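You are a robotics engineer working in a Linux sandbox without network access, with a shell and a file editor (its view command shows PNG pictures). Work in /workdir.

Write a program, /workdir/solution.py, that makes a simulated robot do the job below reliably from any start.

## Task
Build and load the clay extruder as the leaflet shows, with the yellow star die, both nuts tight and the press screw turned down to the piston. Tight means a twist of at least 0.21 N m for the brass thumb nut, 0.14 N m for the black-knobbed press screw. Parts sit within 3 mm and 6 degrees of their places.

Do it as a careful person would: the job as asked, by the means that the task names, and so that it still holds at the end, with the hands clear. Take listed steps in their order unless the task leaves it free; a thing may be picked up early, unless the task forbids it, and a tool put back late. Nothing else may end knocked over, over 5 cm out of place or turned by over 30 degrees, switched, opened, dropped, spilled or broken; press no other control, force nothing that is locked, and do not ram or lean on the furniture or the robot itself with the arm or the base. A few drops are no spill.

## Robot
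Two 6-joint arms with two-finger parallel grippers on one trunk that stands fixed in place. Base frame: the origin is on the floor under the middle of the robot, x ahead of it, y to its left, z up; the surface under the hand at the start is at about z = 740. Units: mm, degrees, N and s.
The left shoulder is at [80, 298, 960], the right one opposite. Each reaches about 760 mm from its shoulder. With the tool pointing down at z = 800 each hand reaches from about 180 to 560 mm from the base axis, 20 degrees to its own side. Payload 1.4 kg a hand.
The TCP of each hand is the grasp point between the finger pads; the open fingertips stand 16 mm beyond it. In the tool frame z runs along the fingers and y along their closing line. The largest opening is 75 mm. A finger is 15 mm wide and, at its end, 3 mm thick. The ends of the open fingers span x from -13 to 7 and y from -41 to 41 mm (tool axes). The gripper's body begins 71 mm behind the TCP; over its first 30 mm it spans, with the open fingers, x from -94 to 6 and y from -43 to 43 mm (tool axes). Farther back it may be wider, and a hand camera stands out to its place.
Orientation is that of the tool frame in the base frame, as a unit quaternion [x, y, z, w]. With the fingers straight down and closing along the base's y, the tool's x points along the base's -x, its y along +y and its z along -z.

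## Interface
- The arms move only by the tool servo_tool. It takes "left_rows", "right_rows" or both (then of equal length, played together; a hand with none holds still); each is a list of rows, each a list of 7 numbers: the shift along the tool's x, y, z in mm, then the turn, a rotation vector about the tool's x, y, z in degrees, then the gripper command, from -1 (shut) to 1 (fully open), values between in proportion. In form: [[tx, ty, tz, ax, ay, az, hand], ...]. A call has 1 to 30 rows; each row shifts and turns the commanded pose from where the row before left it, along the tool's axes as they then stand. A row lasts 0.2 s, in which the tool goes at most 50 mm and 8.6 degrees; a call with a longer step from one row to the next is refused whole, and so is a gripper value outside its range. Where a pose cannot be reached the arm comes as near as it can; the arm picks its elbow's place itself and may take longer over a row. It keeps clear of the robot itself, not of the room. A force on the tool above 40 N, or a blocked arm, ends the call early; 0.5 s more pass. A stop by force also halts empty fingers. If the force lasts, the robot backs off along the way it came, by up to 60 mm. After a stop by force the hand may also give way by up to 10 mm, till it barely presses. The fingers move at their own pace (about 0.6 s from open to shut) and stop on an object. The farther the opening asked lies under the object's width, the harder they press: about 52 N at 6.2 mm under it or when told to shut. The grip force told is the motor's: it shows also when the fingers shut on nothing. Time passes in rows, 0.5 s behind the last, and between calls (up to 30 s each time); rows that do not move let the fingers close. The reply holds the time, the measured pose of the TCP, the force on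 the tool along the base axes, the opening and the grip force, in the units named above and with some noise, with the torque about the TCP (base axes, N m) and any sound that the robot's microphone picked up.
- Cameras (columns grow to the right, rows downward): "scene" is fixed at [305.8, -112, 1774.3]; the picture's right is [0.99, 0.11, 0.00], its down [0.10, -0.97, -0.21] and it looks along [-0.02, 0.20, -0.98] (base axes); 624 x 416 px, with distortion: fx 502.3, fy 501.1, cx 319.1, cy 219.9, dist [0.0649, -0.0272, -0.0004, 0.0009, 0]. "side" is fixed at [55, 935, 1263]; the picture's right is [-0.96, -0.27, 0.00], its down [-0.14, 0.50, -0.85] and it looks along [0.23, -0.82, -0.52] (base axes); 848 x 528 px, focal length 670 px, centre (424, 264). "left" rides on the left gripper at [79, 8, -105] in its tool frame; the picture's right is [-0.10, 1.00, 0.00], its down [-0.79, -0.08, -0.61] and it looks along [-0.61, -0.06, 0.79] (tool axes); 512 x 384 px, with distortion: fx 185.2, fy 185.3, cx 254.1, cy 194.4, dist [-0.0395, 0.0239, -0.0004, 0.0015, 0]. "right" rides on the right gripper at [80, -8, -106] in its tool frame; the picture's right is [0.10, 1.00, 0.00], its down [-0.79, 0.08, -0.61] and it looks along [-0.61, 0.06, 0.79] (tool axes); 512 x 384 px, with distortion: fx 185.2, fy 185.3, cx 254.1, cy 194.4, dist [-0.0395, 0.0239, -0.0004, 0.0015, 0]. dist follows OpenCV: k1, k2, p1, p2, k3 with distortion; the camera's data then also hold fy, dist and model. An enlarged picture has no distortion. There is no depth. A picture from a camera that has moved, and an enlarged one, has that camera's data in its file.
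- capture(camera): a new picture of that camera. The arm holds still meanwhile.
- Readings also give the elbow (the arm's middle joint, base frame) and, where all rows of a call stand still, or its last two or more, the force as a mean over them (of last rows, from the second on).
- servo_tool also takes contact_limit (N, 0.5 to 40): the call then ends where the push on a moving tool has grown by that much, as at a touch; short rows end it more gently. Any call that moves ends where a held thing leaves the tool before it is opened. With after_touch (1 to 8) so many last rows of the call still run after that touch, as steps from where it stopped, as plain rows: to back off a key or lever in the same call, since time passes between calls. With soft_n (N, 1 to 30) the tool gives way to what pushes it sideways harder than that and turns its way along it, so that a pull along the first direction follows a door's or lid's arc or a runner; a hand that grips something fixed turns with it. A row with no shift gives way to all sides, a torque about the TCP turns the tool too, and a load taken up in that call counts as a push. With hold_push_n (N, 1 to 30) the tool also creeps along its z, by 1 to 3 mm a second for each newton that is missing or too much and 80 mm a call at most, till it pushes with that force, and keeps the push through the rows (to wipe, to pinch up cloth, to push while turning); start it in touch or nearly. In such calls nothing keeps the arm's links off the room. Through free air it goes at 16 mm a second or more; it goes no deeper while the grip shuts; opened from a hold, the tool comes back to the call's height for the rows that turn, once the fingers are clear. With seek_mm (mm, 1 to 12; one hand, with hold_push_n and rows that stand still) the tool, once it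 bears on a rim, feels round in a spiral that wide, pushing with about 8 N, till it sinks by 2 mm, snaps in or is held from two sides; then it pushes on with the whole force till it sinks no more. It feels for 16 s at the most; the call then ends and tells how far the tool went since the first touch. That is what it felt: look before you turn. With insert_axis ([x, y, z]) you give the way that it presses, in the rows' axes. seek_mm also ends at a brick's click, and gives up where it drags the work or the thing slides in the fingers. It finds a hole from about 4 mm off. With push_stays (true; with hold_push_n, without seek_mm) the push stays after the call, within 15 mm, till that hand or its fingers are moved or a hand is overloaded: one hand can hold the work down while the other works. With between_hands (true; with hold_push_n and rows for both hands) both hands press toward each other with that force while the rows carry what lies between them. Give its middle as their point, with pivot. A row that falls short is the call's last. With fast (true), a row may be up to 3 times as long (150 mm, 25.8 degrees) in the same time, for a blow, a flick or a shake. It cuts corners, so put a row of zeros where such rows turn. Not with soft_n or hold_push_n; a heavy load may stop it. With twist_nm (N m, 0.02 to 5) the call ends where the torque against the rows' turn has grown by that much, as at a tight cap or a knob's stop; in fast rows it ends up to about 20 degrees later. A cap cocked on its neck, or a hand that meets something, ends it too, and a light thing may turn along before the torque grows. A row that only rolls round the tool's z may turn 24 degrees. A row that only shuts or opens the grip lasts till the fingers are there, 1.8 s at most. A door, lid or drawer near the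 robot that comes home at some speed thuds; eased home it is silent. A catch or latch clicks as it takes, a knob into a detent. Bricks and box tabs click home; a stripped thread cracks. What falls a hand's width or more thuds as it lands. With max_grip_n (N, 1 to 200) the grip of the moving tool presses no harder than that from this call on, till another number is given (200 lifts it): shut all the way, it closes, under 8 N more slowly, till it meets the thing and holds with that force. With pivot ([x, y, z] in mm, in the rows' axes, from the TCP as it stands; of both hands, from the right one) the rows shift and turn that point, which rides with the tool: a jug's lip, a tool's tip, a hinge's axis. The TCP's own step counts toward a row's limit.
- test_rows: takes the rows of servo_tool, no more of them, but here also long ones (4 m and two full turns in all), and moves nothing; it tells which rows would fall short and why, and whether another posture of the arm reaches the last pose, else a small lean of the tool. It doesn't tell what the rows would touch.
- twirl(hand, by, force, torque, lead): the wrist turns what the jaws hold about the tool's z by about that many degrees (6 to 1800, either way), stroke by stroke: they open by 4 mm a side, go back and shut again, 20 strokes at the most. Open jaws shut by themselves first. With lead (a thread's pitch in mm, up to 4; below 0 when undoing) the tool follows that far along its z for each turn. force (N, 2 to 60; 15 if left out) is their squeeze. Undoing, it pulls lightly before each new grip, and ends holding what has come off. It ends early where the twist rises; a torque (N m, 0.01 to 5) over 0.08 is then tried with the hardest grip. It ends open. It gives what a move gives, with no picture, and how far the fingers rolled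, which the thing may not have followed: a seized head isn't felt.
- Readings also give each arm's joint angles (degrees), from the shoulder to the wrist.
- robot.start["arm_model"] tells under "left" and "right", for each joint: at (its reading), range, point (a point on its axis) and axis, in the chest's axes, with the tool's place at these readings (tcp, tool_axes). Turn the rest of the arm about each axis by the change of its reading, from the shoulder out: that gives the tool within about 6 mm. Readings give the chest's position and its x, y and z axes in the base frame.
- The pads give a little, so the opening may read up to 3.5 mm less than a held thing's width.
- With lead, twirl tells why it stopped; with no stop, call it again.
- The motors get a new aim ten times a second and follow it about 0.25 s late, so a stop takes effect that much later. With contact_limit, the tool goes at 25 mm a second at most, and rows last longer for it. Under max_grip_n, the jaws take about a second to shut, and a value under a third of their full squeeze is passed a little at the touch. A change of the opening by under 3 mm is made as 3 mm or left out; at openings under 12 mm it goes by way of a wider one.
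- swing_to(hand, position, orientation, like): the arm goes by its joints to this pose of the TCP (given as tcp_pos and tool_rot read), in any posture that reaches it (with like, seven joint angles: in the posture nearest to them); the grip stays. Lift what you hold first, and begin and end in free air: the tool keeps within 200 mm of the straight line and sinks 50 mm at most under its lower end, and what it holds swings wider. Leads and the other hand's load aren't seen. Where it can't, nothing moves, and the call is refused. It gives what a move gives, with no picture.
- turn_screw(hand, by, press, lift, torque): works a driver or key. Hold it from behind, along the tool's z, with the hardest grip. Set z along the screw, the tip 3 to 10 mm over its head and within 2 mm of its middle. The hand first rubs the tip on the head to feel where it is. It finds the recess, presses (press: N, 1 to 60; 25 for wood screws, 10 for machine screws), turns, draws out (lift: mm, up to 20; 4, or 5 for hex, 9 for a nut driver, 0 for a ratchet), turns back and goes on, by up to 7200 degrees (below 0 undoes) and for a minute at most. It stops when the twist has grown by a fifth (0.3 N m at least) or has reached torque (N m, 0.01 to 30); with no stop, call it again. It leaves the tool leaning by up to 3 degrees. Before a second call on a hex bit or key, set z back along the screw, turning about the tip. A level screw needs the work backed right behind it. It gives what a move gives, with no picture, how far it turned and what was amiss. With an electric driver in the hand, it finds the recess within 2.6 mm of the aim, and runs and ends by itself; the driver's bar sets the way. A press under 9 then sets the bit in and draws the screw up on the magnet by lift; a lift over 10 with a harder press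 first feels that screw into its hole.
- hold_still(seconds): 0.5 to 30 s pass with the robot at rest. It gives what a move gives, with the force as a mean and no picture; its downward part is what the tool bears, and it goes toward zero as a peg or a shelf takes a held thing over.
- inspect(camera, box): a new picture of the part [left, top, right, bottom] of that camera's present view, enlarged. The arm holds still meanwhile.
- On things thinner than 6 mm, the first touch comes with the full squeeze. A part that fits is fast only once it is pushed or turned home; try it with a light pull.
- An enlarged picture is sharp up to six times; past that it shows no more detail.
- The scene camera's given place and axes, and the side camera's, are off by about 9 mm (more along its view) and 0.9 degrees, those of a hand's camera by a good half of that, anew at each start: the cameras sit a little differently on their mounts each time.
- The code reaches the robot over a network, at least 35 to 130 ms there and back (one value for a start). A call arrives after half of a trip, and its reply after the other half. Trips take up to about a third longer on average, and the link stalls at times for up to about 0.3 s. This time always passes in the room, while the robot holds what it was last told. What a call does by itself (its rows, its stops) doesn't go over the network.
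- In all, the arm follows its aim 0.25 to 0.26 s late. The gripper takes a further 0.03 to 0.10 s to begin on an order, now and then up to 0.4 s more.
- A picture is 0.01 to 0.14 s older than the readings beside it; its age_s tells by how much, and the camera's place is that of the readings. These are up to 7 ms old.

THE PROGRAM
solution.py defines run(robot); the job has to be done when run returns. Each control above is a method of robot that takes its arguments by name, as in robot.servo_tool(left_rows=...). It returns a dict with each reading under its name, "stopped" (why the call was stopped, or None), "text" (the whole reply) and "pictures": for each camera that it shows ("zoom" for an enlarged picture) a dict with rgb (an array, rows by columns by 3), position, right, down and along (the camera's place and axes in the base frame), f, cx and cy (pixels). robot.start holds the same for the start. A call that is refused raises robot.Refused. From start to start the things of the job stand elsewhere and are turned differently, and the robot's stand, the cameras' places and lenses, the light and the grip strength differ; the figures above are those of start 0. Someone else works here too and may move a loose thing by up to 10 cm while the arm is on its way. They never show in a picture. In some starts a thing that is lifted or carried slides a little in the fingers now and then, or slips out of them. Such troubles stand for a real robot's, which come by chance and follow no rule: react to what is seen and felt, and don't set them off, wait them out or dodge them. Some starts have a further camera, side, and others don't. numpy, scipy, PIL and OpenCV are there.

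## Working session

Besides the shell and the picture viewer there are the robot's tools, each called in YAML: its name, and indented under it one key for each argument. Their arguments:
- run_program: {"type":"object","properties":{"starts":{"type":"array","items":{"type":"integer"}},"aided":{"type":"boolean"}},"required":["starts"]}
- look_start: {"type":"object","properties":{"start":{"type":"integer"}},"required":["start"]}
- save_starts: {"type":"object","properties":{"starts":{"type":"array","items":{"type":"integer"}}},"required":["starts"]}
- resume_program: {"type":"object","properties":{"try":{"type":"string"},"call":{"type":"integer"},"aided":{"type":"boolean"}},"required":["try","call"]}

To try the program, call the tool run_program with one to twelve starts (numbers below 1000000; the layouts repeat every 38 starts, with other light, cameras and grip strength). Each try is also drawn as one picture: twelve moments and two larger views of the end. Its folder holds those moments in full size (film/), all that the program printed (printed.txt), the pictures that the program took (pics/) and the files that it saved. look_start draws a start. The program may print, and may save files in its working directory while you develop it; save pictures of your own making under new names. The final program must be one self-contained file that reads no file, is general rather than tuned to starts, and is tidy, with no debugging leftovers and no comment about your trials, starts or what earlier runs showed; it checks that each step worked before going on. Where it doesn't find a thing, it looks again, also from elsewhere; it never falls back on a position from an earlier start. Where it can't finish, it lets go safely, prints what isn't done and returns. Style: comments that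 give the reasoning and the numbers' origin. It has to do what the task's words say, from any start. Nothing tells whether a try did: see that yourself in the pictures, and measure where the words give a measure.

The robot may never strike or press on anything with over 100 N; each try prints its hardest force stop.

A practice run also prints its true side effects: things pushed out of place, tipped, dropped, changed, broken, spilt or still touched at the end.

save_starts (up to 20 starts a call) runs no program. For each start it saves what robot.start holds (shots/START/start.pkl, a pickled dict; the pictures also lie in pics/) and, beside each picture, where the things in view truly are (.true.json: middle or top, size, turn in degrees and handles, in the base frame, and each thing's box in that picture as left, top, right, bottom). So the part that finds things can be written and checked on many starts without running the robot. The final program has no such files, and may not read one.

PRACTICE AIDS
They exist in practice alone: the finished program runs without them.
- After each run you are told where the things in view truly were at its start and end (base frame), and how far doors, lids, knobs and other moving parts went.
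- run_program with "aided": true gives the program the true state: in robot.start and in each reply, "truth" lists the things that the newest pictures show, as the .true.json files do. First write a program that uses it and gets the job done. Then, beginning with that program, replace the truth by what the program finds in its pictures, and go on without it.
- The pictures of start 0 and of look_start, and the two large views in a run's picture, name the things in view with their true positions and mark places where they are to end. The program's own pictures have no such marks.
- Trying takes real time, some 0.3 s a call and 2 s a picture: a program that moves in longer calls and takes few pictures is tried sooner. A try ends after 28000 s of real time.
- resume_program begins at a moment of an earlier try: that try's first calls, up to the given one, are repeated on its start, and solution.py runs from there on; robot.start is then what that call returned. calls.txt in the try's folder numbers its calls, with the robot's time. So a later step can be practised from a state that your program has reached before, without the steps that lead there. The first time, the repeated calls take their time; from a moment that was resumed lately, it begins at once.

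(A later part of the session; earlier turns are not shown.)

View /workdir/runs/074_start325/film.png

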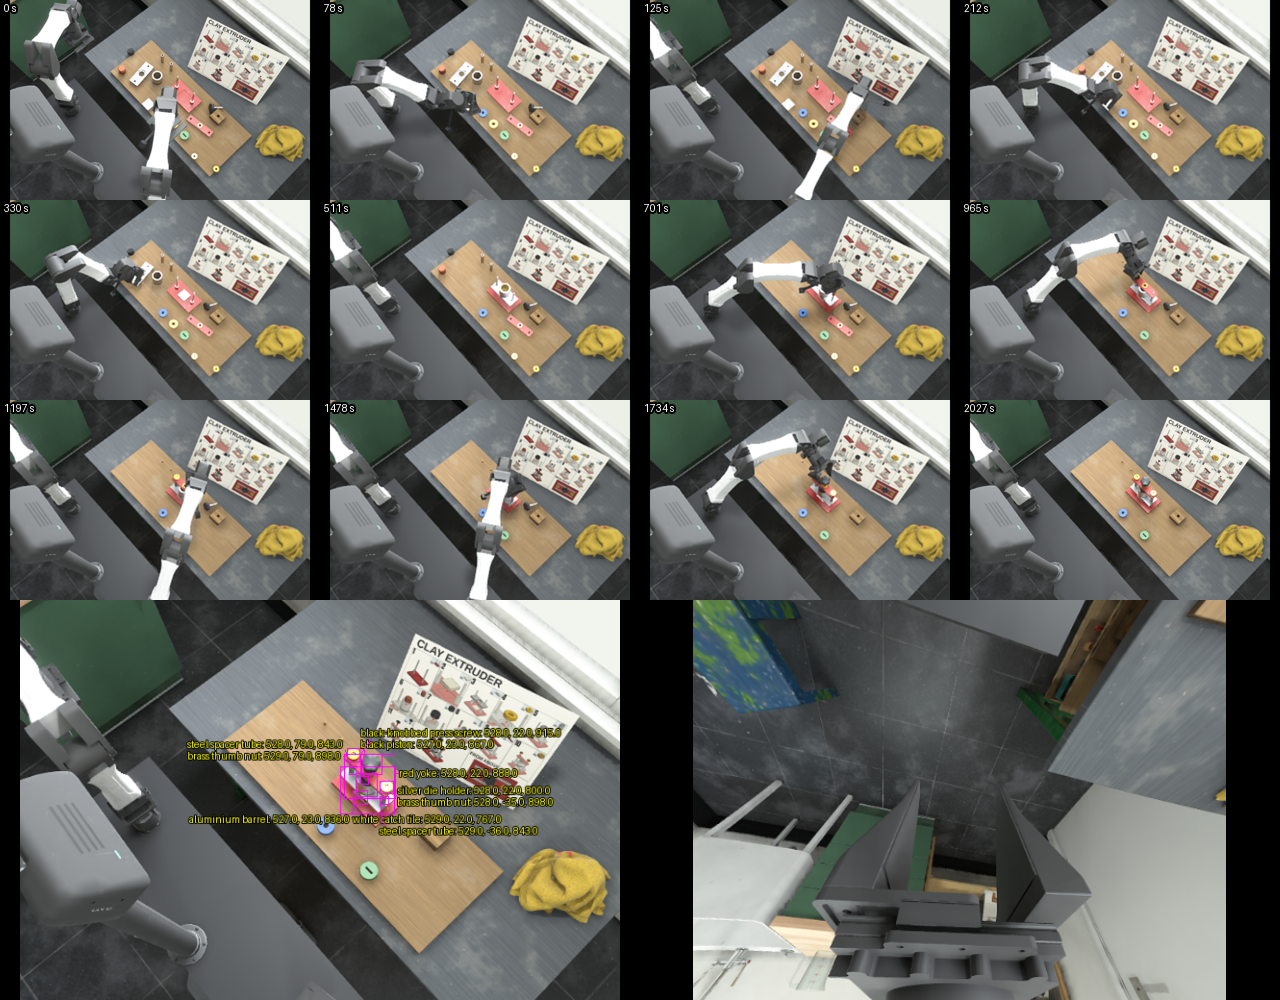

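run_program:
  starts: [348,349,328,329,330,331,332,333,334,335,336,337]
  aided: false

```text
start 348: the program ran to its end; ended at 1754 s after 1040 calls; force stops 0; side effects: none; picture: runs/075_start348/film.png
truly, at the start (base frame, mm): white catch tile middle [393.0, 155.0, 758.0], turned -90.0 degrees; silver die holder middle [398.0, 290.0, 758.0], turned -90.0 degrees; yellow star die middle [364.0, -161.0, 758.0], turned 172.0 degrees; aluminium barrel middle [509.0, 237.0, 782.0], turned 134.0 degrees; terracotta clay slug middle [470.0, 486.0, 760.0], turned -173.0 degrees; black piston middle [418.0, 407.0, 764.0], turned -117.0 degrees; steel spacer tube middle [588.0, 230.0, 789.0], turned -90.0 degrees; steel spacer tube middle [588.0, 300.0, 789.0], turned -90.0 degrees; red yoke middle [493.0, -121.0, 759.0], turned -89.0 degrees; brass thumb nut middle [397.0, -255.0, 759.0], turned -17.0 degrees; brass thumb nut middle [551.0, -189.0, 759.0], turned 10.0 degrees; black-knobbed press screw middle [570.0, -80.0, 767.0], turned -25.0 degrees; green strip die middle [388.0, -85.0, 758.0], turned -90.0 degrees
truly, at the end (base frame, mm): white catch tile middle [529.0, 69.0, 767.0], turned -91.0 degrees; silver die holder middle [529.0, 69.0, 800.0], turned -91.0 degrees; yellow star die middle [528.0, 70.0, 808.0], turned -131.0 degrees; aluminium barrel middle [529.0, 70.0, 836.0], turned 147.0 degrees; terracotta clay slug middle [528.0, 71.0, 835.0], turned 124.0 degrees; black piston middle [529.0, 69.0, 867.0], turned -163.0 degrees; steel spacer tube middle [531.0, 125.0, 843.0], turned -107.0 degrees; steel spacer tube middle [527.0, 11.0, 843.0], turned -122.0 degrees; red yoke middle [529.0, 68.0, 888.0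], turned 88.0 degrees; brass thumb nut middle [527.0, 11.0, 898.0], turned -4.0 degrees; brass thumb nut middle [530.0, 125.0, 898.0], turned -26.0 degrees; black-knobbed press screw middle [529.0, 68.0, 915.0], turned -98.0 degrees

start 349: the program ran to its end; ended at 1675 s after 979 calls; force stops 0; side effects: none; picture: runs/075_start349/film.png
truly, at the start (base frame, mm): white catch tile middle [393.0, 155.0, 758.0], turned -90.0 degrees; silver die holder middle [398.0, 327.0, 758.0], turned -111.0 degrees; yellow star die middle [388.0, -5.0, 758.0], turned -90.0 degrees; aluminium barrel middle [520.0, 246.0, 782.0], turned 107.0 degrees; terracotta clay slug middle [386.0, 492.0, 759.0], turned 4.0 degrees; black piston middle [615.0, 406.0, 764.0], turned -115.0 degrees; steel spacer tube middle [588.0, 230.0, 789.0], turned -90.0 degrees; steel spacer tube middle [588.0, 300.0, 789.0], turned -90.0 degrees; red yoke middle [453.0, -150.0, 759.0], turned 87.0 degrees; brass thumb nut middle [388.0, -170.0, 759.0], turned -90.0 degrees; brass thumb nut middle [545.0, -250.0, 759.0], turned -36.0 degrees; black-knobbed press screw middle [631.0, -140.0, 767.0], turned 92.0 degrees; green strip die middle [388.0, -85.0, 758.0], turned -90.0 degrees; blue coil die middle [388.0, 75.0, 758.0], turned -90.0 degrees; extruder parts board middle [488.0, 70.0, 761.0], turned -90.0 degrees; red extruder stand middle [533.0, 70.0, 827.0], turned -90.0 degrees
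truly, at the end (base frame, mm): white catch tile middle [528.0, 68.0, 767.0], turned -93.0 degrees; silver die holder middle [528.0, 67.0, 800.0], turned 87.0 degrees; yellow star die middle [527.0, 68.0, 808.0], turned -47.0 degrees; aluminium barrel middle [526.0, 68.0, 836.0], turned 100.0 degrees; terracotta clay slug middle [526.0, 68.0, 835.0], turned -67.0 degrees; black piston middle [527.0, 69.0, 867.0], turned -163.0 degrees; steel spacer tube middle [532.0, 124.0, 843.0], turned -87.0 degrees; steel spacer tube middle [526.0, 10.0, 843.0], turned -123.0 degrees; red yoke middle [528.0, 68.0, 888.0], turned 87.0 degrees; brass thumb nut middle [531.0, 124.0, 898.0], turned -47.0 degrees; brass thumb nut middle [525.0, 11.0, 898.0], turned -40.0 degrees; black-knobbed press screw middle [528.0, 68.0, 915.0], turned -168.0 degrees

start 328: the program ran to its end; ended at 1699 s after 978 calls; force stops 0; side effects: none; picture: runs/075_start328/film.png
truly, at the start (base frame, mm): white catch tile middle [265.0, 199.0, 758.0], turned -9.0 degrees; silver die holder middle [421.0, 484.0, 758.0], turned 122.0 degrees; yellow star die middle [258.0, 58.0, 758.0], turned -16.0 degrees; aluminium barrel middle [393.0, 285.0, 782.0], turned -90.0 degrees; terracotta clay slug middle [580.0, 333.0, 759.0], turned 87.0 degrees; black piston middle [293.0, 476.0, 764.0], turned -46.0 degrees; steel spacer tube middle [488.0, 280.0, 789.0], turned -90.0 degrees; steel spacer tube middle [488.0, 350.0, 789.0], turned -90.0 degrees; red yoke middle [525.0, 69.0, 759.0], turned 99.0 degrees; brass thumb nut middle [384.0, -148.0, 759.0], turned -150.0 degrees; brass thumb nut middle [283.0, -140.0, 759.0], turned 66.0 degrees; black-knobbed press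 screw middle [404.0, -83.0, 767.0], turned -177.0 degrees; green strip die middle [288.0, -35.0, 758.0], turned -90.0 degrees; blue coil die middle [288.0, 125.0, 758.0], turned -90.0 degrees; extruder parts board middle [388.0, 120.0, 761.0], turned -90.0 degrees; red extruder stand middle [433.0, 120.0, 827.0], turned -90.0 degrees
truly, at the end (base frame, mm): white catch tile middle [433.0, 121.0, 767.0], turned 89.0 degrees; silver die holder middle [431.0, 121.0, 800.0], turned 89.0 degrees; yellow star die middle [431.0, 121.0, 808.0], turned 45.0 degrees; aluminium barrel middle [431.0, 120.0, 836.0], turned -166.0 degrees; terracotta clay slug middle [430.0, 120.0, 835.0], turned 123.0 degrees; black piston middle [431.0, 121.0, 867.0], turned -107.0 degrees; steel spacer tube middle [433.0, 177.0, 843.0], turned -105.0 degrees; steel spacer tube middle [432.0, 63.0, 843.0], turned -121.0 degrees; red yoke middle [432.0, 121.0, 888.0], turned 89.0 degrees; brass thumb nut middle [433.0, 178.0, 898.0], turned -108.0 degrees; brass thumb nut middle [431.0, 64.0, 898.0], turned 90.0 degrees; black-knobbed press screw middle [432.0, 121.0, 915.0], turned -104.0 degrees
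Setback with the press screw: the right arm was stopped: stopped in row 5 (right hand): the held thing left the tool; the commanded pose is now the measured one.

start 329: the program ran to its end; ended at 1827 s after 1068 calls; force stops 0; side effects: none; picture: runs/075_start329/film.png
truly, at the start (base frame, mm): white catch tile middle [374.0, 157.0, 758.0], turned -3.0 degrees; silver die holder middle [348.0, 290.0, 758.0], turned -90.0 degrees; yellow star die middle [309.0, -20.0, 758.0], turned -92.0 degrees; aluminium barrel middle [481.0, 244.0, 782.0], turned -163.0 degrees; terracotta clay slug middle [351.0, 399.0, 772.0], turned -10.0 degrees; black piston middle [482.0, 355.0, 764.0], turned 17.0 degrees; steel spacer tube middle [538.0, 230.0, 789.0], turned -90.0 degrees; steel spacer tube middle [538.0, 300.0, 789.0], turned -90.0 degrees; red yoke middle [423.0, -145.0, 759.0], turned -90.0 degrees; brass thumb nut middle [307.0, -186.0, 759.0], turned 156.0 degrees; brass thumb nut middle [486.0, -217.0, 759.0], turned 148.0 degrees; black-knobbed press screw middle [585.0, 21.0, 760.0], turned 176.0 degrees; green strip die middle [338.0, -85.0, 758.0], turned -90.0 degrees; blue coil die middle [338.0, 75.0, 758.0], turned -90.0 degrees; extruder parts board middle [438.0, 70.0, 761.0], turned -90.0 degrees; red extruder stand middle [483.0, 70.0, 827.0], turned -90.0 degrees
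truly, at the end (base frame, mm): white catch tile middle [482.0, 69.0, 767.0], turned -1.0 degrees; silver die holder middle [481.0, 69.0, 800.0], turned -90.0 degrees; yellow star die middle [481.0, 70.0, 808.0], turned -32.0 degrees; aluminium barrel middle [482.0, 70.0, 836.0], turned 152.0 degrees; terracotta clay slug middle [483.0, 71.0, 835.0], turned -52.0 degrees; black piston middle [481.0, 70.0, 867.0], turned -14.0 degrees; steel spacer tube middle [483.0, 126.0, 843.0], turned -99.0 degrees; steel spacer tube middle [481.0, 12.0, 843.0], turned -121.0 degrees; red yoke middle [481.0, 70.0, 888.0], turned -90.0 degrees; brass thumb nut middle [481.0, 12.0, 898.0], turned -121.0 degrees; brass thumb nut middle [482.0, 126.0, 898.0], turned 150.0 degrees; black-knobbed press screw middle [481.0, 70.0, 915.0], turned 5.0 degrees
Setback with the white tile: the left hand is caught.
Setback with the thumb nut: the left arm was stopped: stopped in row 4 (left hand): the held thing left the tool; the commanded pose is now the measured one.

start 330: the program ran to its end; ended at 1889 s after 1104 calls; force stops 0; side effects: none; picture: runs/075_start330/film.png
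truly, at the start (base frame, mm): white catch tile middle [317.0, 134.0, 758.0], turned 77.0 degrees; silver die holder middle [496.0, 391.0, 758.0], turned -176.0 degrees; yellow star die middle [425.0, -155.0, 758.0], turned 66.0 degrees; aluminium barrel middle [443.0, 185.0, 782.0], turned -90.0 degrees; terracotta clay slug middle [322.0, 288.0, 772.0], turned 63.0 degrees; black piston middle [587.0, 312.0, 764.0], turned -106.0 degrees; steel spacer tube middle [538.0, 180.0, 789.0], turned -90.0 degrees; steel spacer tube middle [538.0, 250.0, 789.0], turned -90.0 degrees; red yoke middle [576.0, 17.0, 759.0], turned -80.0 degrees; brass thumb nut middle [600.0, -226.0, 750.0], turned -35.0 degrees; brass thumb nut middle [443.0, -288.0, 759.0], turned 3.0 degrees; black-knobbed press screw middle [493.0, -144.0, 767.0], turned -132.0 degrees; green strip die middle [338.0, -135.0, 758.0], turned -90.0 degrees; blue coil die middle [338.0, 25.0, 758.0], turned -90.0 degrees; extruder parts board middle [438.0, 20.0, 761.0], turned -90.0 degrees; red extruder stand middle [483.0, 20.0, 827.0], turned -90.0 degrees
truly, at the end (base frame, mm): white catch tile middle [481.0, 19.0, 767.0], turned 179.0 degrees; silver die holder middle [481.0, 19.0, 800.0], turned 89.0 degrees; yellow star die middle [481.0, 20.0, 808.0], turned 136.0 degrees; aluminium barrel middle [481.0, 20.0, 836.0], turned -135.0 degrees; terracotta clay slug middle [482.0, 21.0, 835.0], turned 72.0 degrees; black piston middle [480.0, 20.0, 867.0], turned -136.0 degrees; steel spacer tube middle [482.0, 75.0, 843.0], turned -101.0 degrees; steel spacer tube middle [481.0, -39.0, 843.0], turned -116.0 degrees; red yoke middle [482.0, 19.0, 888.0], turned -91.0 degrees; brass thumb nut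 middle [482.0, 76.0, 898.0], turned -145.0 degrees; brass thumb nut middle [481.0, -38.0, 898.0], turned 30.0 degrees; black-knobbed press screw middle [482.0, 19.0, 915.0], turned -109.0 degrees
Setback with the thumb nut: the right arm was stopped: stopped in row 4 (right hand): the held thing left the tool; the commanded pose is now the measured one.
Setback with the thumb nut: the thumb nut does not come into a good grip.

start 331: the program ran to its end; ended at 1693 s after 1010 calls; force stops 0; side effects: none; picture: runs/075_start331/film.png
truly, at the start (base frame, mm): white catch tile middle [343.0, 105.0, 758.0], turned -90.0 degrees; silver die holder middle [508.0, 419.0, 756.0], turned -94.0 degrees; yellow star die middle [587.0, 62.0, 758.0], turned -171.0 degrees; aluminium barrel middle [443.0, 185.0, 782.0], turned -90.0 degrees; terracotta clay slug middle [433.0, 434.0, 760.0], turned 2.0 degrees; black piston middle [601.0, 287.0, 759.0], turned -101.0 degrees; steel spacer tube middle [538.0, 180.0, 789.0], turned -90.0 degrees; steel spacer tube middle [538.0, 250.0, 789.0], turned -90.0 degrees; red yoke middle [423.0, -195.0, 759.0], turned -90.0 degrees; brass thumb nut middle [579.0, -250.0, 759.0], turned 123.0 degrees; brass thumb nut middle [332.0, -230.0, 759.0], turned 98.0 degrees; black-knobbed press screw middle [582.0, -108.0, 760.0], turned 171.0 degrees; green strip die middle [338.0, -135.0, 758.0], turned -90.0 degrees; blue coil die middle [338.0, 25.0, 758.0], turned -90.0 degrees; extruder parts board middle [438.0, 20.0, 761.0], turned -90.0 degrees; red extruder stand middle [483.0, 20.0, 827.0], turned -90.0 degrees
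truly, at the end (base frame, mm): white catch tile middle [483.0, 20.0, 767.0], turned -90.0 degrees; silver die holder middle [483.0, 21.0, 800.0], turned 90.0 degrees; yellow star die middle [482.0, 21.0, 808.0], turned -148.0 degrees; aluminium barrel middle [482.0, 22.0, 836.0], turned -150.0 degrees; terracotta clay slug middle [482.0, 22.0, 835.0], turned -42.0 degrees; black piston middle [482.0, 22.0, 867.0], turned -131.0 degrees; steel spacer tube middle [483.0, 77.0, 843.0], turned -100.0 degrees; steel spacer tube middle [483.0, -37.0, 843.0], turned -120.0 degrees; red yoke middle [482.0, 21.0, 888.0], turned -90.0 degrees; brass thumb nut middle [483.0, 77.0, 898.0], turned 154.0 degrees; brass thumb nut middle [482.0, -37.0, 898.0], turned 102.0 degrees; black-knobbed press screw middle [482.0, 21.0, 915.0], turned 176.0 degrees

start 332: the program ran to its end; ended at 1678 s after 961 calls; force stops 0; side effects: none; picture: runs/075_start332/film.png
truly, at the start (base frame, mm): white catch tile middle [343.0, 155.0, 758.0], turned -90.0 degrees; silver die holder middle [326.0, 297.0, 758.0], turned 108.0 degrees; yellow star die middle [375.0, -2.0, 758.0], turned 177.0 degrees; aluminium barrel middle [443.0, 235.0, 782.0], turned -90.0 degrees; terracotta clay slug middle [398.0, 428.0, 772.0], turned -7.0 degrees; black piston middle [504.0, 395.0, 764.0], turned 73.0 degrees; steel spacer tube middle [538.0, 230.0, 789.0], turned -90.0 degrees; steel spacer tube middle [538.0, 300.0, 789.0], turned -90.0 degrees; red yoke middle [423.0, -145.0, 759.0], turned -90.0 degrees; brass thumb nut middle [494.0, -241.0, 759.0], turned 162.0 degrees; brass thumb nut middle [552.0, -183.0, 759.0], turned -71.0 degrees; black-knobbed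 press screw middle [540.0, -80.0, 767.0], turned -34.0 degrees; blue coil die middle [338.0, 75.0, 758.0], turned -90.0 degrees; extruder parts board middle [438.0, 70.0, 761.0], turned -90.0 degrees; red extruder stand middle [483.0, 70.0, 827.0], turned -90.0 degrees; green strip die middle [338.0, -85.0, 758.0], turned -90.0 degrees
truly, at the end (base frame, mm): white catch tile middle [482.0, 69.0, 767.0], turned -91.0 degrees; silver die holder middle [481.0, 68.0, 800.0], turned 90.0 degrees; yellow star die middle [480.0, 70.0, 808.0], turned -137.0 degrees; aluminium barrel middle [480.0, 70.0, 836.0], turned -135.0 degrees; terracotta clay slug middle [480.0, 71.0, 835.0], turned -50.0 degrees; black piston middle [481.0, 70.0, 867.0], turned 27.0 degrees; steel spacer tube middle [482.0, 126.0, 843.0], turned -85.0 degrees; steel spacer tube middle [482.0, 12.0, 843.0], turned -120.0 degrees; red yoke middle [482.0, 68.0, 888.0], turned -90.0 degrees; brass thumb nut middle [482.0, 12.0, 898.0], turned -176.0 degrees; brass thumb nut middle [482.0, 126.0, 898.0], turned -106.0 degrees; black-knobbed press screw middle [482.0, 68.0, 915.0], turned -151.0 degrees

start 333: the program ran to its end; ended at 2295 s after 1266 calls; force stops 0; side effects: none; picture: runs/075_start333/film.png
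truly, at the start (base frame, mm): white catch tile middle [293.0, 255.0, 758.0], turned -90.0 degrees; silver die holder middle [279.0, 408.0, 758.0], turned -98.0 degrees; yellow star die middle [260.0, 93.0, 758.0], turned 134.0 degrees; aluminium barrel middle [393.0, 335.0, 782.0], turned -90.0 degrees; terracotta clay slug middle [330.0, 542.0, 772.0], turned 6.0 degrees; black piston middle [477.0, 473.0, 764.0], turned 151.0 degrees; steel spacer tube middle [488.0, 330.0, 789.0], turned -90.0 degrees; steel spacer tube middle [488.0, 400.0, 789.0], turned -90.0 degrees; red yoke middle [373.0, -45.0, 759.0], turned -90.0 degrees; brass thumb nut middle [318.0, -205.0, 759.0], turned 47.0 degrees; brass thumb nut middle [468.0, -108.0, 759.0], turned 170.0 degrees; black-knobbed press screw middle [581.0, 82.0, 755.0], turned 2.0 degrees; green strip die middle [288.0, 15.0, 758.0], turned -90.0 degrees; blue coil die middle [288.0, 175.0, 758.0], turned -90.0 degrees; extruder parts board middle [388.0, 170.0, 761.0], turned -90.0 degrees; red extruder stand middle [433.0, 170.0, 827.0], turned -90.0 degrees
truly, at the end (base frame, mm): white catch tile middle [432.0, 172.0, 767.0], turned -1.0 degrees; silver die holder middle [432.0, 172.0, 800.0], turned 89.0 degrees; yellow star die middle [433.0, 172.0, 808.0], turned -151.0 degrees; aluminium barrel middle [433.0, 172.0, 836.0], turned -166.0 degrees; terracotta clay slug middle [433.0, 173.0, 835.0], turned -54.0 degrees; black piston middle [432.0, 172.0, 867.0], turned 121.0 degrees; steel spacer tube middle [434.0, 229.0, 843.0], turned -105.0 degrees; steel spacer tube middle [432.0, 115.0, 843.0], turned -140.0 degrees; red yoke middle [433.0, 172.0, 888.0], turned -91.0 degrees; brass thumb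 nut middle [432.0, 115.0, 898.0], turned 78.0 degrees; brass thumb nut middle [433.0, 229.0, 898.0], turned -166.0 degrees; black-knobbed press screw middle [433.0, 172.0, 915.0], turned 142.0 degrees
Setback with the press screw: the press screw is not to be seen.
Setback with the press screw: the right hand is caught.
Setback with the press screw: no hand gets at the press screw.
Setback with the press screw: the press screw is not to be seen.
Setback with the press screw: the press screw is not where it was.
Setback with the press screw: the press screw did not stay at its seat.

start 334: the program ran to its end; ended at 1765 s after 1041 calls; force stops 0; side effects: none; picture: runs/075_start334/film.png
truly, at the start (base frame, mm): white catch tile middle [407.0, 183.0, 758.0], turned -149.0 degrees; silver die holder middle [385.0, 369.0, 758.0], turned -11.0 degrees; yellow star die middle [438.0, -6.0, 758.0], turned -121.0 degrees; aluminium barrel middle [493.0, 235.0, 782.0], turned -90.0 degrees; terracotta clay slug middle [360.0, 286.0, 772.0], turned 106.0 degrees; black piston middle [456.0, 492.0, 752.0], turned 119.0 degrees; steel spacer tube middle [588.0, 230.0, 789.0], turned -90.0 degrees; steel spacer tube middle [588.0, 300.0, 789.0], turned -90.0 degrees; red yoke middle [473.0, -145.0, 759.0], turned -90.0 degrees; brass thumb nut middle [451.0, -247.0, 759.0], turned -178.0 degrees; brass thumb nut middle [349.0, -257.0, 759.0], turned 25.0 degrees; black-knobbed press screw middle [640.0, -56.0, 760.0], turned 54.0 degrees; green strip die middle [388.0, -85.0, 758.0], turned -90.0 degrees; blue coil die middle [388.0, 75.0, 758.0], turned -90.0 degrees; extruder parts board middle [488.0, 70.0, 761.0], turned -90.0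 degrees; red extruder stand middle [533.0, 70.0, 827.0], turned -90.0 degrees
truly, at the end (base frame, mm): white catch tile middle [528.0, 68.0, 767.0], turned -90.0 degrees; silver die holder middle [528.0, 69.0, 800.0], turned -90.0 degrees; yellow star die middle [527.0, 69.0, 808.0], turned -75.0 degrees; aluminium barrel middle [527.0, 69.0, 836.0], turned -76.0 degrees; terracotta clay slug middle [528.0, 69.0, 835.0], turned 76.0 degrees; black piston middle [527.0, 70.0, 867.0], turned 59.0 degrees; steel spacer tube middle [529.0, 125.0, 843.0], turned -101.0 degrees; steel spacer tube middle [528.0, 11.0, 843.0], turned -121.0 degrees; red yoke middle [528.0, 68.0, 888.0], turned 90.0 degrees; brass thumb nut middle [529.0, 125.0, 898.0], turned -158.0 degrees; brass thumb nut middle [528.0, 11.0, 898.0], turned 32.0 degrees; black-knobbed press screw middle [528.0, 68.0, 915.0], turned 49.0 degrees

start 335: the program ran to its end; ended at 1710 s after 1011 calls; force stops 0; side effects: none; picture: runs/075_start335/film.png
truly, at the start (base frame, mm): white catch tile middle [276.0, 134.0, 758.0], turned -132.0 degrees; silver die holder middle [280.0, 309.0, 758.0], turned 74.0 degrees; yellow star die middle [288.0, -55.0, 758.0], turned -90.0 degrees; aluminium barrel middle [378.0, 189.0, 782.0], turned 171.0 degrees; terracotta clay slug middle [386.0, 422.0, 765.0], turned 52.0 degrees; black piston middle [487.0, 339.0, 764.0], turned 8.0 degrees; steel spacer tube middle [488.0, 180.0, 789.0], turned -90.0 degrees; steel spacer tube middle [488.0, 250.0, 789.0], turned -90.0 degrees; red yoke middle [398.0, -172.0, 759.0], turned 88.0 degrees; brass thumb nut middle [303.0, -348.0, 759.0], turned -114.0 degrees; brass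 thumb nut middle [332.0, -239.0, 759.0], turned -122.0 degrees; black-knobbed press screw middle [550.0, -105.0, 761.0], turned 52.0 degrees; green strip die middle [288.0, -135.0, 758.0], turned -90.0 degrees; blue coil die middle [288.0, 25.0, 758.0], turned -90.0 degrees; extruder parts board middle [388.0, 20.0, 761.0], turned -90.0 degrees; red extruder stand middle [433.0, 20.0, 827.0], turned -90.0 degrees
truly, at the end (base frame, mm): white catch tile middle [434.0, 19.0, 767.0], turned 180.0 degrees; silver die holder middle [433.0, 20.0, 800.0], turned -91.0 degrees; yellow star die middle [433.0, 20.0, 808.0], turned -45.0 degrees; aluminium barrel middle [433.0, 19.0, 836.0], turned 125.0 degrees; terracotta clay slug middle [434.0, 20.0, 835.0], turned -34.0 degrees; black piston middle [434.0, 19.0, 867.0], turned -38.0 degrees; steel spacer tube middle [434.0, 77.0, 843.0], turned -101.0 degrees; steel spacer tube middle [433.0, -37.0, 843.0], turned -120.0 degrees; red yoke middle [433.0, 20.0, 888.0], turned 90.0 degrees; brass thumb nut middle [433.0, -37.0, 898.0], turned -44.0 degrees; brass thumb nut middle [434.0, 77.0, 898.0], turned -117.0 degrees; black-knobbed press screw middle [433.0, 20.0, 915.0], turned -171.0 degrees
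Setback with the yellow star die: this die is not the yellow one.

start 336: the program ran to its end; ended at 1573 s after 902 calls; force stops 0; side effects: none; picture: runs/075_start336/film.png
truly, at the start (base frame, mm): white catch tile middle [343.0, 255.0, 758.0], turned -90.0 degrees; silver die holder middle [482.0, 543.0, 758.0], turned -102.0 degrees; yellow star die middle [379.0, 92.0, 758.0], turned -73.0 degrees; aluminium barrel middle [410.0, 341.0, 782.0], turned 165.0 degrees; terracotta clay slug middle [480.0, 415.0, 772.0], turned 141.0 degrees; black piston middle [395.0, 531.0, 764.0], turned 145.0 degrees; steel spacer tube middle [538.0, 330.0, 789.0], turned -90.0 degrees; steel spacer tube middle [538.0, 400.0, 789.0], turned -90.0 degrees; red yoke middle [423.0, -45.0, 759.0], turned -90.0 degrees; brass thumb nut middle [305.0, -91.0, 759.0], turned -29.0 degrees; brass thumb nut middle [367.0, -121.0, 759.0], turned 43.0 degrees; black-knobbed press screw middle [511.0, 11.0, 788.0], turned 43.0 degrees; green strip die middle [338.0, 15.0, 758.0], turned -90.0 degrees; blue coil die middle [338.0, 175.0, 758.0], turned -90.0 degrees; extruder parts board middle [438.0, 170.0, 761.0], turned -90.0 degrees; red extruder stand middle [483.0, 170.0, 827.0], turned -90.0 degrees
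truly, at the end (base frame, mm): white catch tile middle [482.0, 171.0, 767.0], turned -91.0 degrees; silver die holder middle [481.0, 171.0, 800.0], turned 89.0 degrees; yellow star die middle [482.0, 173.0, 808.0], turned -45.0 degrees; aluminium barrel middle [482.0, 173.0, 836.0], turned 74.0 degrees; terracotta clay slug middle [483.0, 173.0, 835.0], turned 125.0 degrees; black piston middle [481.0, 172.0, 867.0], turned 100.0 degrees; steel spacer tube middle [483.0, 227.0, 843.0], turned -106.0 degrees; steel spacer tube middle [481.0, 113.0, 843.0], turned -143.0 degrees; red yoke middle [482.0, 171.0, 888.0], turned -91.0 degrees; brass thumb nut middle [483.0, 228.0, 898.0], turned 1.0 degrees; brass thumb nut middle [481.0, 114.0, 898.0], turned 77.0 degrees; black-knobbed press screw middle [482.0, 171.0, 915.0], turned 74.0 degrees

start 337: the program ran to its end; ended at 1683 s after 950 calls; force stops 0; side effects: none; picture: runs/075_start337/film.png
truly, at the start (base frame, mm): white catch tile middle [343.0, 255.0, 758.0], turned -90.0 degrees; silver die holder middle [335.0, 446.0, 758.0], turned 64.0 degrees; yellow star die middle [338.0, 95.0, 758.0], turned -90.0 degrees; aluminium barrel middle [443.0, 335.0, 782.0], turned -90.0 degrees; terracotta clay slug middle [584.0, 499.0, 772.0], turned 141.0 degrees; black piston middle [471.0, 493.0, 764.0], turned -159.0 degrees; steel spacer tube middle [538.0, 330.0, 789.0], turned -90.0 degrees; steel spacer tube middle [538.0, 400.0, 789.0], turned -90.0 degrees; red yoke middle [412.0, -38.0, 759.0], turned -75.0 degrees; brass thumb nut middle [438.0, -151.0, 759.0], turned -146.0 degrees; brass thumb nut middle [384.0, -158.0, 759.0], turned -167.0 degrees; black-knobbed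 press screw middle [579.0, -2.0, 767.0], turned -90.0 degrees; green strip die middle [338.0, 15.0, 758.0], turned -90.0 degrees; blue coil die middle [338.0, 175.0, 758.0], turned -90.0 degrees; extruder parts board middle [438.0, 170.0, 761.0], turned -90.0 degrees; red extruder stand middle [483.0, 170.0, 827.0], turned -90.0 degrees
truly, at the end (base frame, mm): white catch tile middle [478.0, 172.0, 767.0], turned -89.0 degrees; silver die holder middle [479.0, 172.0, 800.0], turned -89.0 degrees; yellow star die middle [479.0, 172.0, 808.0], turned -59.0 degrees; aluminium barrel middle [479.0, 172.0, 836.0], turned -164.0 degrees; terracotta clay slug middle [480.0, 173.0, 835.0], turned 104.0 degrees; black piston middle [480.0, 172.0, 867.0], turned 157.0 degrees; steel spacer tube middle [478.0, 229.0, 843.0], turned -105.0 degrees; steel spacer tube middle [480.0, 115.0, 843.0], turned -143.0 degrees; red yoke middle [479.0, 172.0, 888.0], turned -89.0 degrees; brass thumb nut middle [478.0, 229.0, 898.0], turned -138.0 degrees; brass thumb nut middle [480.0, 115.0, 898.0], turned -152.0 degrees; black-knobbed press screw middle [479.0, 172.0, 915.0], turned -159.0 degrees
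```

View /workdir/runs/075_start333/film.png

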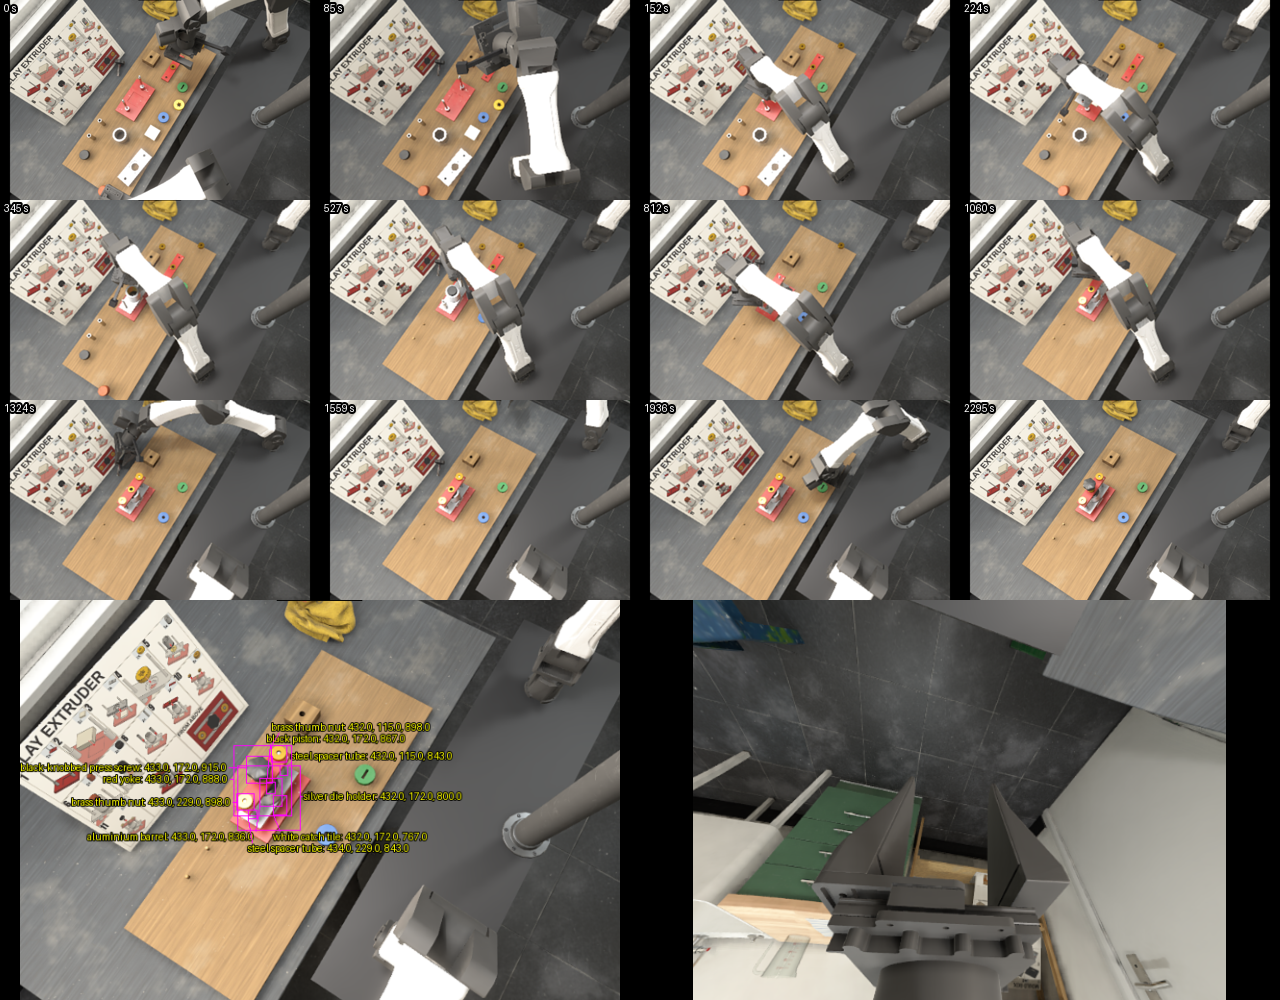

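```bash
cd /workdir; head -5 runs/075_start333/calls.txt | cut -c1-250; for d in runs/074_* runs/075_*; do echo "$d: left-tool $(grep -c 'left the tool' $d/calls.txt) thud $(grep -ci 'thud' $d/calls.txt) stop $(grep -ci 'stopped' $d/calls.txt)"; done; grep -n "twirl" runs/075_start333/calls.txt | tail -22 | cut -c1-260
```

```text
1 3.6 s servo_tool
2 8.1 s servo_tool
3 8.2 s inspect
4 9.9 s inspect
5 10.1 s inspect
runs/074_start316: left-tool 0 thud 0 stop 0
runs/074_start317: left-tool 0 thud 0 stop 0
runs/074_start318: left-tool 0 thud 0 stop 0
runs/074_start319: left-tool 0 thud 0 stop 0
runs/074_start320: left-tool 0 thud 0 stop 0
runs/074_start321: left-tool 0 thud 0 stop 0
runs/074_start322: left-tool 0 thud 0 stop 0
runs/074_start323: left-tool 0 thud 0 stop 0
runs/074_start324: left-tool 0 thud 0 stop 0
runs/074_start325: left-tool 0 thud 0 stop 0
runs/074_start326: left-tool 0 thud 0 stop 0
runs/074_start327: left-tool 0 thud 0 stop 0
runs/075_start328: left-tool 0 thud 0 stop 0
runs/075_start329: left-tool 0 thud 0 stop 0
runs/075_start330: left-tool 0 thud 0 stop 0
runs/075_start331: left-tool 0 thud 0 stop 0
runs/075_start332: left-tool 0 thud 0 stop 0
runs/075_start333: left-tool 0 thud 0 stop 0
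runs/075_start334: left-tool 0 thud 0 stop 0
runs/075_start335: left-tool 0 thud 0 stop 0
runs/075_start336: left-tool 0 thud 0 stop 0
runs/075_start337: left-tool 0 thud 0 stop 0
runs/075_start348: left-tool 0 thud 0 stop 0
runs/075_start349: left-tool 0 thud 0 stop 0
```

```bash
cd /workdir; for d in runs/074_* runs/075_*; do if [ -s $d/printed.txt ]; then echo "== $d"; cut -c1-150 $d/printed.txt; fi; done; grep -n "did not stay at its seat" -B25 -A6 solution.py | cut -c1-140; ls runs/075_start333/pics | wc -l; ls runs/075_start333/pics | tail -12; ls runs/075_start333/film
```

```text
== runs/074_start320
Setback with the thumb nut: the thumb nut does not catch its thread.
== runs/074_start322
Setback with the thumb nut: the thumb nut does not catch its thread.
== runs/074_start323
Setback with the white tile: the right hand is caught.
== runs/074_start325
Setback with the white tile: the left arm was stopped: stopped in row 9 (left hand): the held thing left the tool; the commanded pose is now the measu
Setback with the thumb nut: the fingers missed the thumb nut.
Setback with the thumb nut: the fingers missed the thumb nut.
== runs/074_start326
Setback with the white tile: the right hand is caught.
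== runs/075_start328
Setback with the press screw: the right arm was stopped: stopped in row 5 (right hand): the held thing left the tool; the commanded pose is now the me
== runs/075_start329
Setback with the white tile: the left hand is caught.
Setback with the thumb nut: the left arm was stopped: stopped in row 4 (left hand): the held thing left the tool; the commanded pose is now the measur
== runs/075_start330
Setback with the thumb nut: the right arm was stopped: stopped in row 4 (right hand): the held thing left the tool; the commanded pose is now the meas
Setback with the thumb nut: the thumb nut does not come into a good grip.
== runs/075_start333
Setback with the press screw: the press screw is not to be seen.
Setback with the press screw: the right hand is caught.
Setback with the press screw: no hand gets at the press screw.
Setback with the press screw: the press screw is not to be seen.
Setback with the press screw: the press screw is not where it was.
Setback with the press screw: the press screw did not stay at its seat.
== runs/075_start335
Setback with the yellow star die: this die is not the yellow one.
2405-        elif entered or depth < SHALLOW:    # in a shallow seat it can't fall, and a look will tell
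2406-            self.lower(arm, step, release)
2407-        else:
2408-            raise Setback(f"the {part.kind.name} does not go in")
2409-        tool = arm.tool
2410-        self.leave(arm)
2411-        self.slide(arm, shift(z=25) @ tool)
2412-        self.confirm(arm, part, step)
2413-        self.slide(arm, shift(z=max(25, top - release - 10)) @ tool, 35)
2414-
2415-    def confirm(self, arm, part, step):
2416-        """Counts the part as built in, if a picture shows it at its seat."""
2417-        seat = step.spot @ shift(z=step.release if part.kind.pitch else step.seat)
2418-        left = inv(self.stand.place @ seat) @ part.place
2419-        part.place = self.stand.place @ seat @ shift(*left[:2, 3]) @ Rz(heading(left))
2420-        sight = self.find_stand(arm, part.surround(12))
2421-        found = sight.find(part.shape, part.place, spread(1.5, 1.5, 1.5, 2, 2, 1 + part.kind.spin), part, wide=True)
2422-        if found.count > 20 and found.score < .4:
2423-            askew = sight.find(part.shape, part.place, spread(4, 4, 3, 15, 15, 1 + part.kind.spin), part, wide=True)
2424-            found = askew if askew.score > found.score + .1 else found
2425-        off = inv(self.stand.place @ seat) @ found.pose
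2426-        part.place = found.pose
2427-        if found.count > 20:        # the barrel may hide the slug
2428-            if found.score < .25:
2429-                self.loose.remove(part)
2430:                raise Setback(f"the {part.kind.name} did not stay at its seat")
2431-            # Threads and the barrel leave play; the tile's recess is only 2 deep.
2432-            slack = {NUT: 2.5, SCREW: 2.5, SLUG: 2.5, TILE: .65}.get(part.kind, 1)
2433-            turned = not part.kind.round and min(abs(heading(off @ T)) for T in part.kind.turns) > 4
2434-            if turned or norm(off[:2, 3]) > 2.8 * slack or abs(off[2, 3]) > 2 * slack or lean(off) > 2.5 * slack:
2435-                part.rejected = True
2436-                raise Setback(f"the {part.kind.name} does not sit right")
874
991_zoom.json
991_zoom.png
994_zoom.json
994_zoom.png
995_zoom.json
995_zoom.png
996_zoom.json
996_zoom.png
997_zoom.json
997_zoom.png
998_zoom.json
998_zoom.png
00_0s.png
01_85s.png
02_152s.png
03_224s.png
04_345s.png
05_527s.png
06_812s.png
07_1060s.png
08_1324s.png
09_1559s.png
10_1936s.png
11_2295s.png
```

```bash
cd /workdir; python3 - <<'E'
import re,glob,cv2,numpy as np,os
d='runs/075_start333'
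calls=[l.split() for l in open(d+'/calls.txt')]
# call number -> time
for c in calls:
    if float(c[1])>1880 and c[3] in('twirl','swing_to','capture','hold_still'): print(c[0],c[1],c[3],end=' | ')
print()
fs=sorted(glob.glob(d+'/pics/*.png'),key=lambda f:int(os.path.basename(f).split('_')[0]))
print([os.path.basename(f) for f in fs[-70:]])
E
```

```text
1059 1899.0 hold_still | 1092 1956.2 hold_still | 1132 2012.6 hold_still | 1141 2029.1 hold_still | 1224 2226.5 hold_still | 
['1044_zoom.png', '1045_zoom.png', '1046_zoom.png', '1049_zoom.png', '1050_zoom.png', '1051_zoom.png', '1052_zoom.png', '1053_zoom.png', '1056_zoom.png', '1057_zoom.png', '1058_zoom.png', '1059_zoom.png', '1060_zoom.png', '1063_zoom.png', '1080_zoom.png', '1082_zoom.png', '1083_zoom.png', '1084_zoom.png', '1088_zoom.png', '1089_zoom.png', '1090_zoom.png', '1104_zoom.png', '1105_zoom.png', '1107_zoom.png', '1108_zoom.png', '1109_zoom.png', '1110_zoom.png', '1111_zoom.png', '1112_zoom.png', '1113_zoom.png', '1114_zoom.png', '1115_zoom.png', '1116_zoom.png', '1117_zoom.png', '1119_zoom.png', '1121_zoom.png', '1133_zoom.png', '1143_zoom.png', '1153_zoom.png', '1155_zoom.png', '1156_zoom.png', '1157_zoom.png', '1163_zoom.png', '1164_zoom.png', '1165_zoom.png', '1177_zoom.png', '1178_zoom.png', '1182_zoom.png', '1186_zoom.png', '1193_zoom.png', '1195_zoom.png', '1202_zoom.png', '1204_zoom.png', '1212_zoom.png', '1217_zoom.png', '1223_zoom.png', '1229_zoom.png', '1235_zoom.png', '1241_zoom.png', '1247_zoom.png', '1254_zoom.png', '1260_zoom.png', '1266_zoom.png', '1273_zoom.png', '1280_zoom.png', '1287_zoom.png', '1289_zoom.png', '1294_zoom.png', '1299_zoom.png', '1307_zoom.png']
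```

```bash
cd /workdir; python3 - <<'E'
import glob,cv2,numpy as np,os
d='runs/075_start333'
fs=sorted(glob.glob(d+'/pics/*.png'),key=lambda f:int(os.path.basename(f).split('_')[0]))
sel=fs[-48:]
tiles=[]
for f in sel:
    im=cv2.resize(cv2.imread(f),(200,160),interpolation=cv2.INTER_AREA)
    cv2.putText(im,os.path.basename(f).split('_')[0],(3,14),0,.5,(0,255,255),1)
    tiles.append(im)
cv2.imwrite('/tmp/m333.png',np.vstack([np.hstack(tiles[i:i+8]) for i in range(0,48,8)]))
E
```

```text
(no output)
```

View /tmp/m333.png

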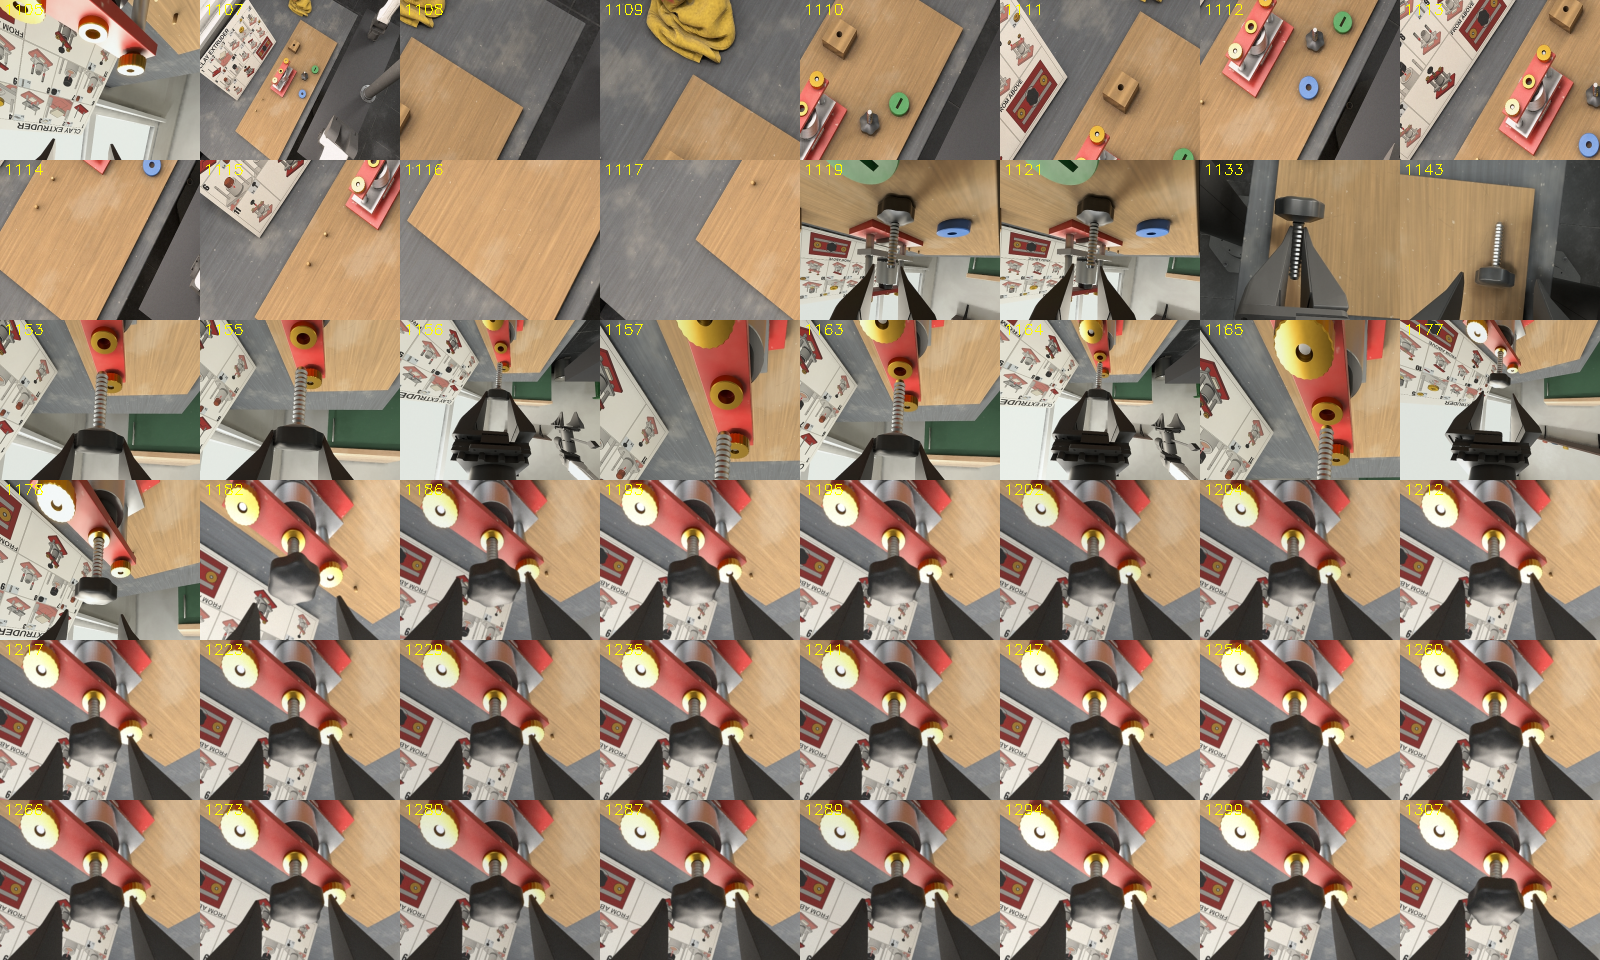

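```bash
cd /workdir; cmp solution.py /tmp/final_b.py && cmp solution.py runs/075_start333/solution.py && echo "solution.py is the tested version"; grep -nE "open\(|imread|imwrite|pickle|truth" solution.py | head
```

```text
solution.py is the tested version
```

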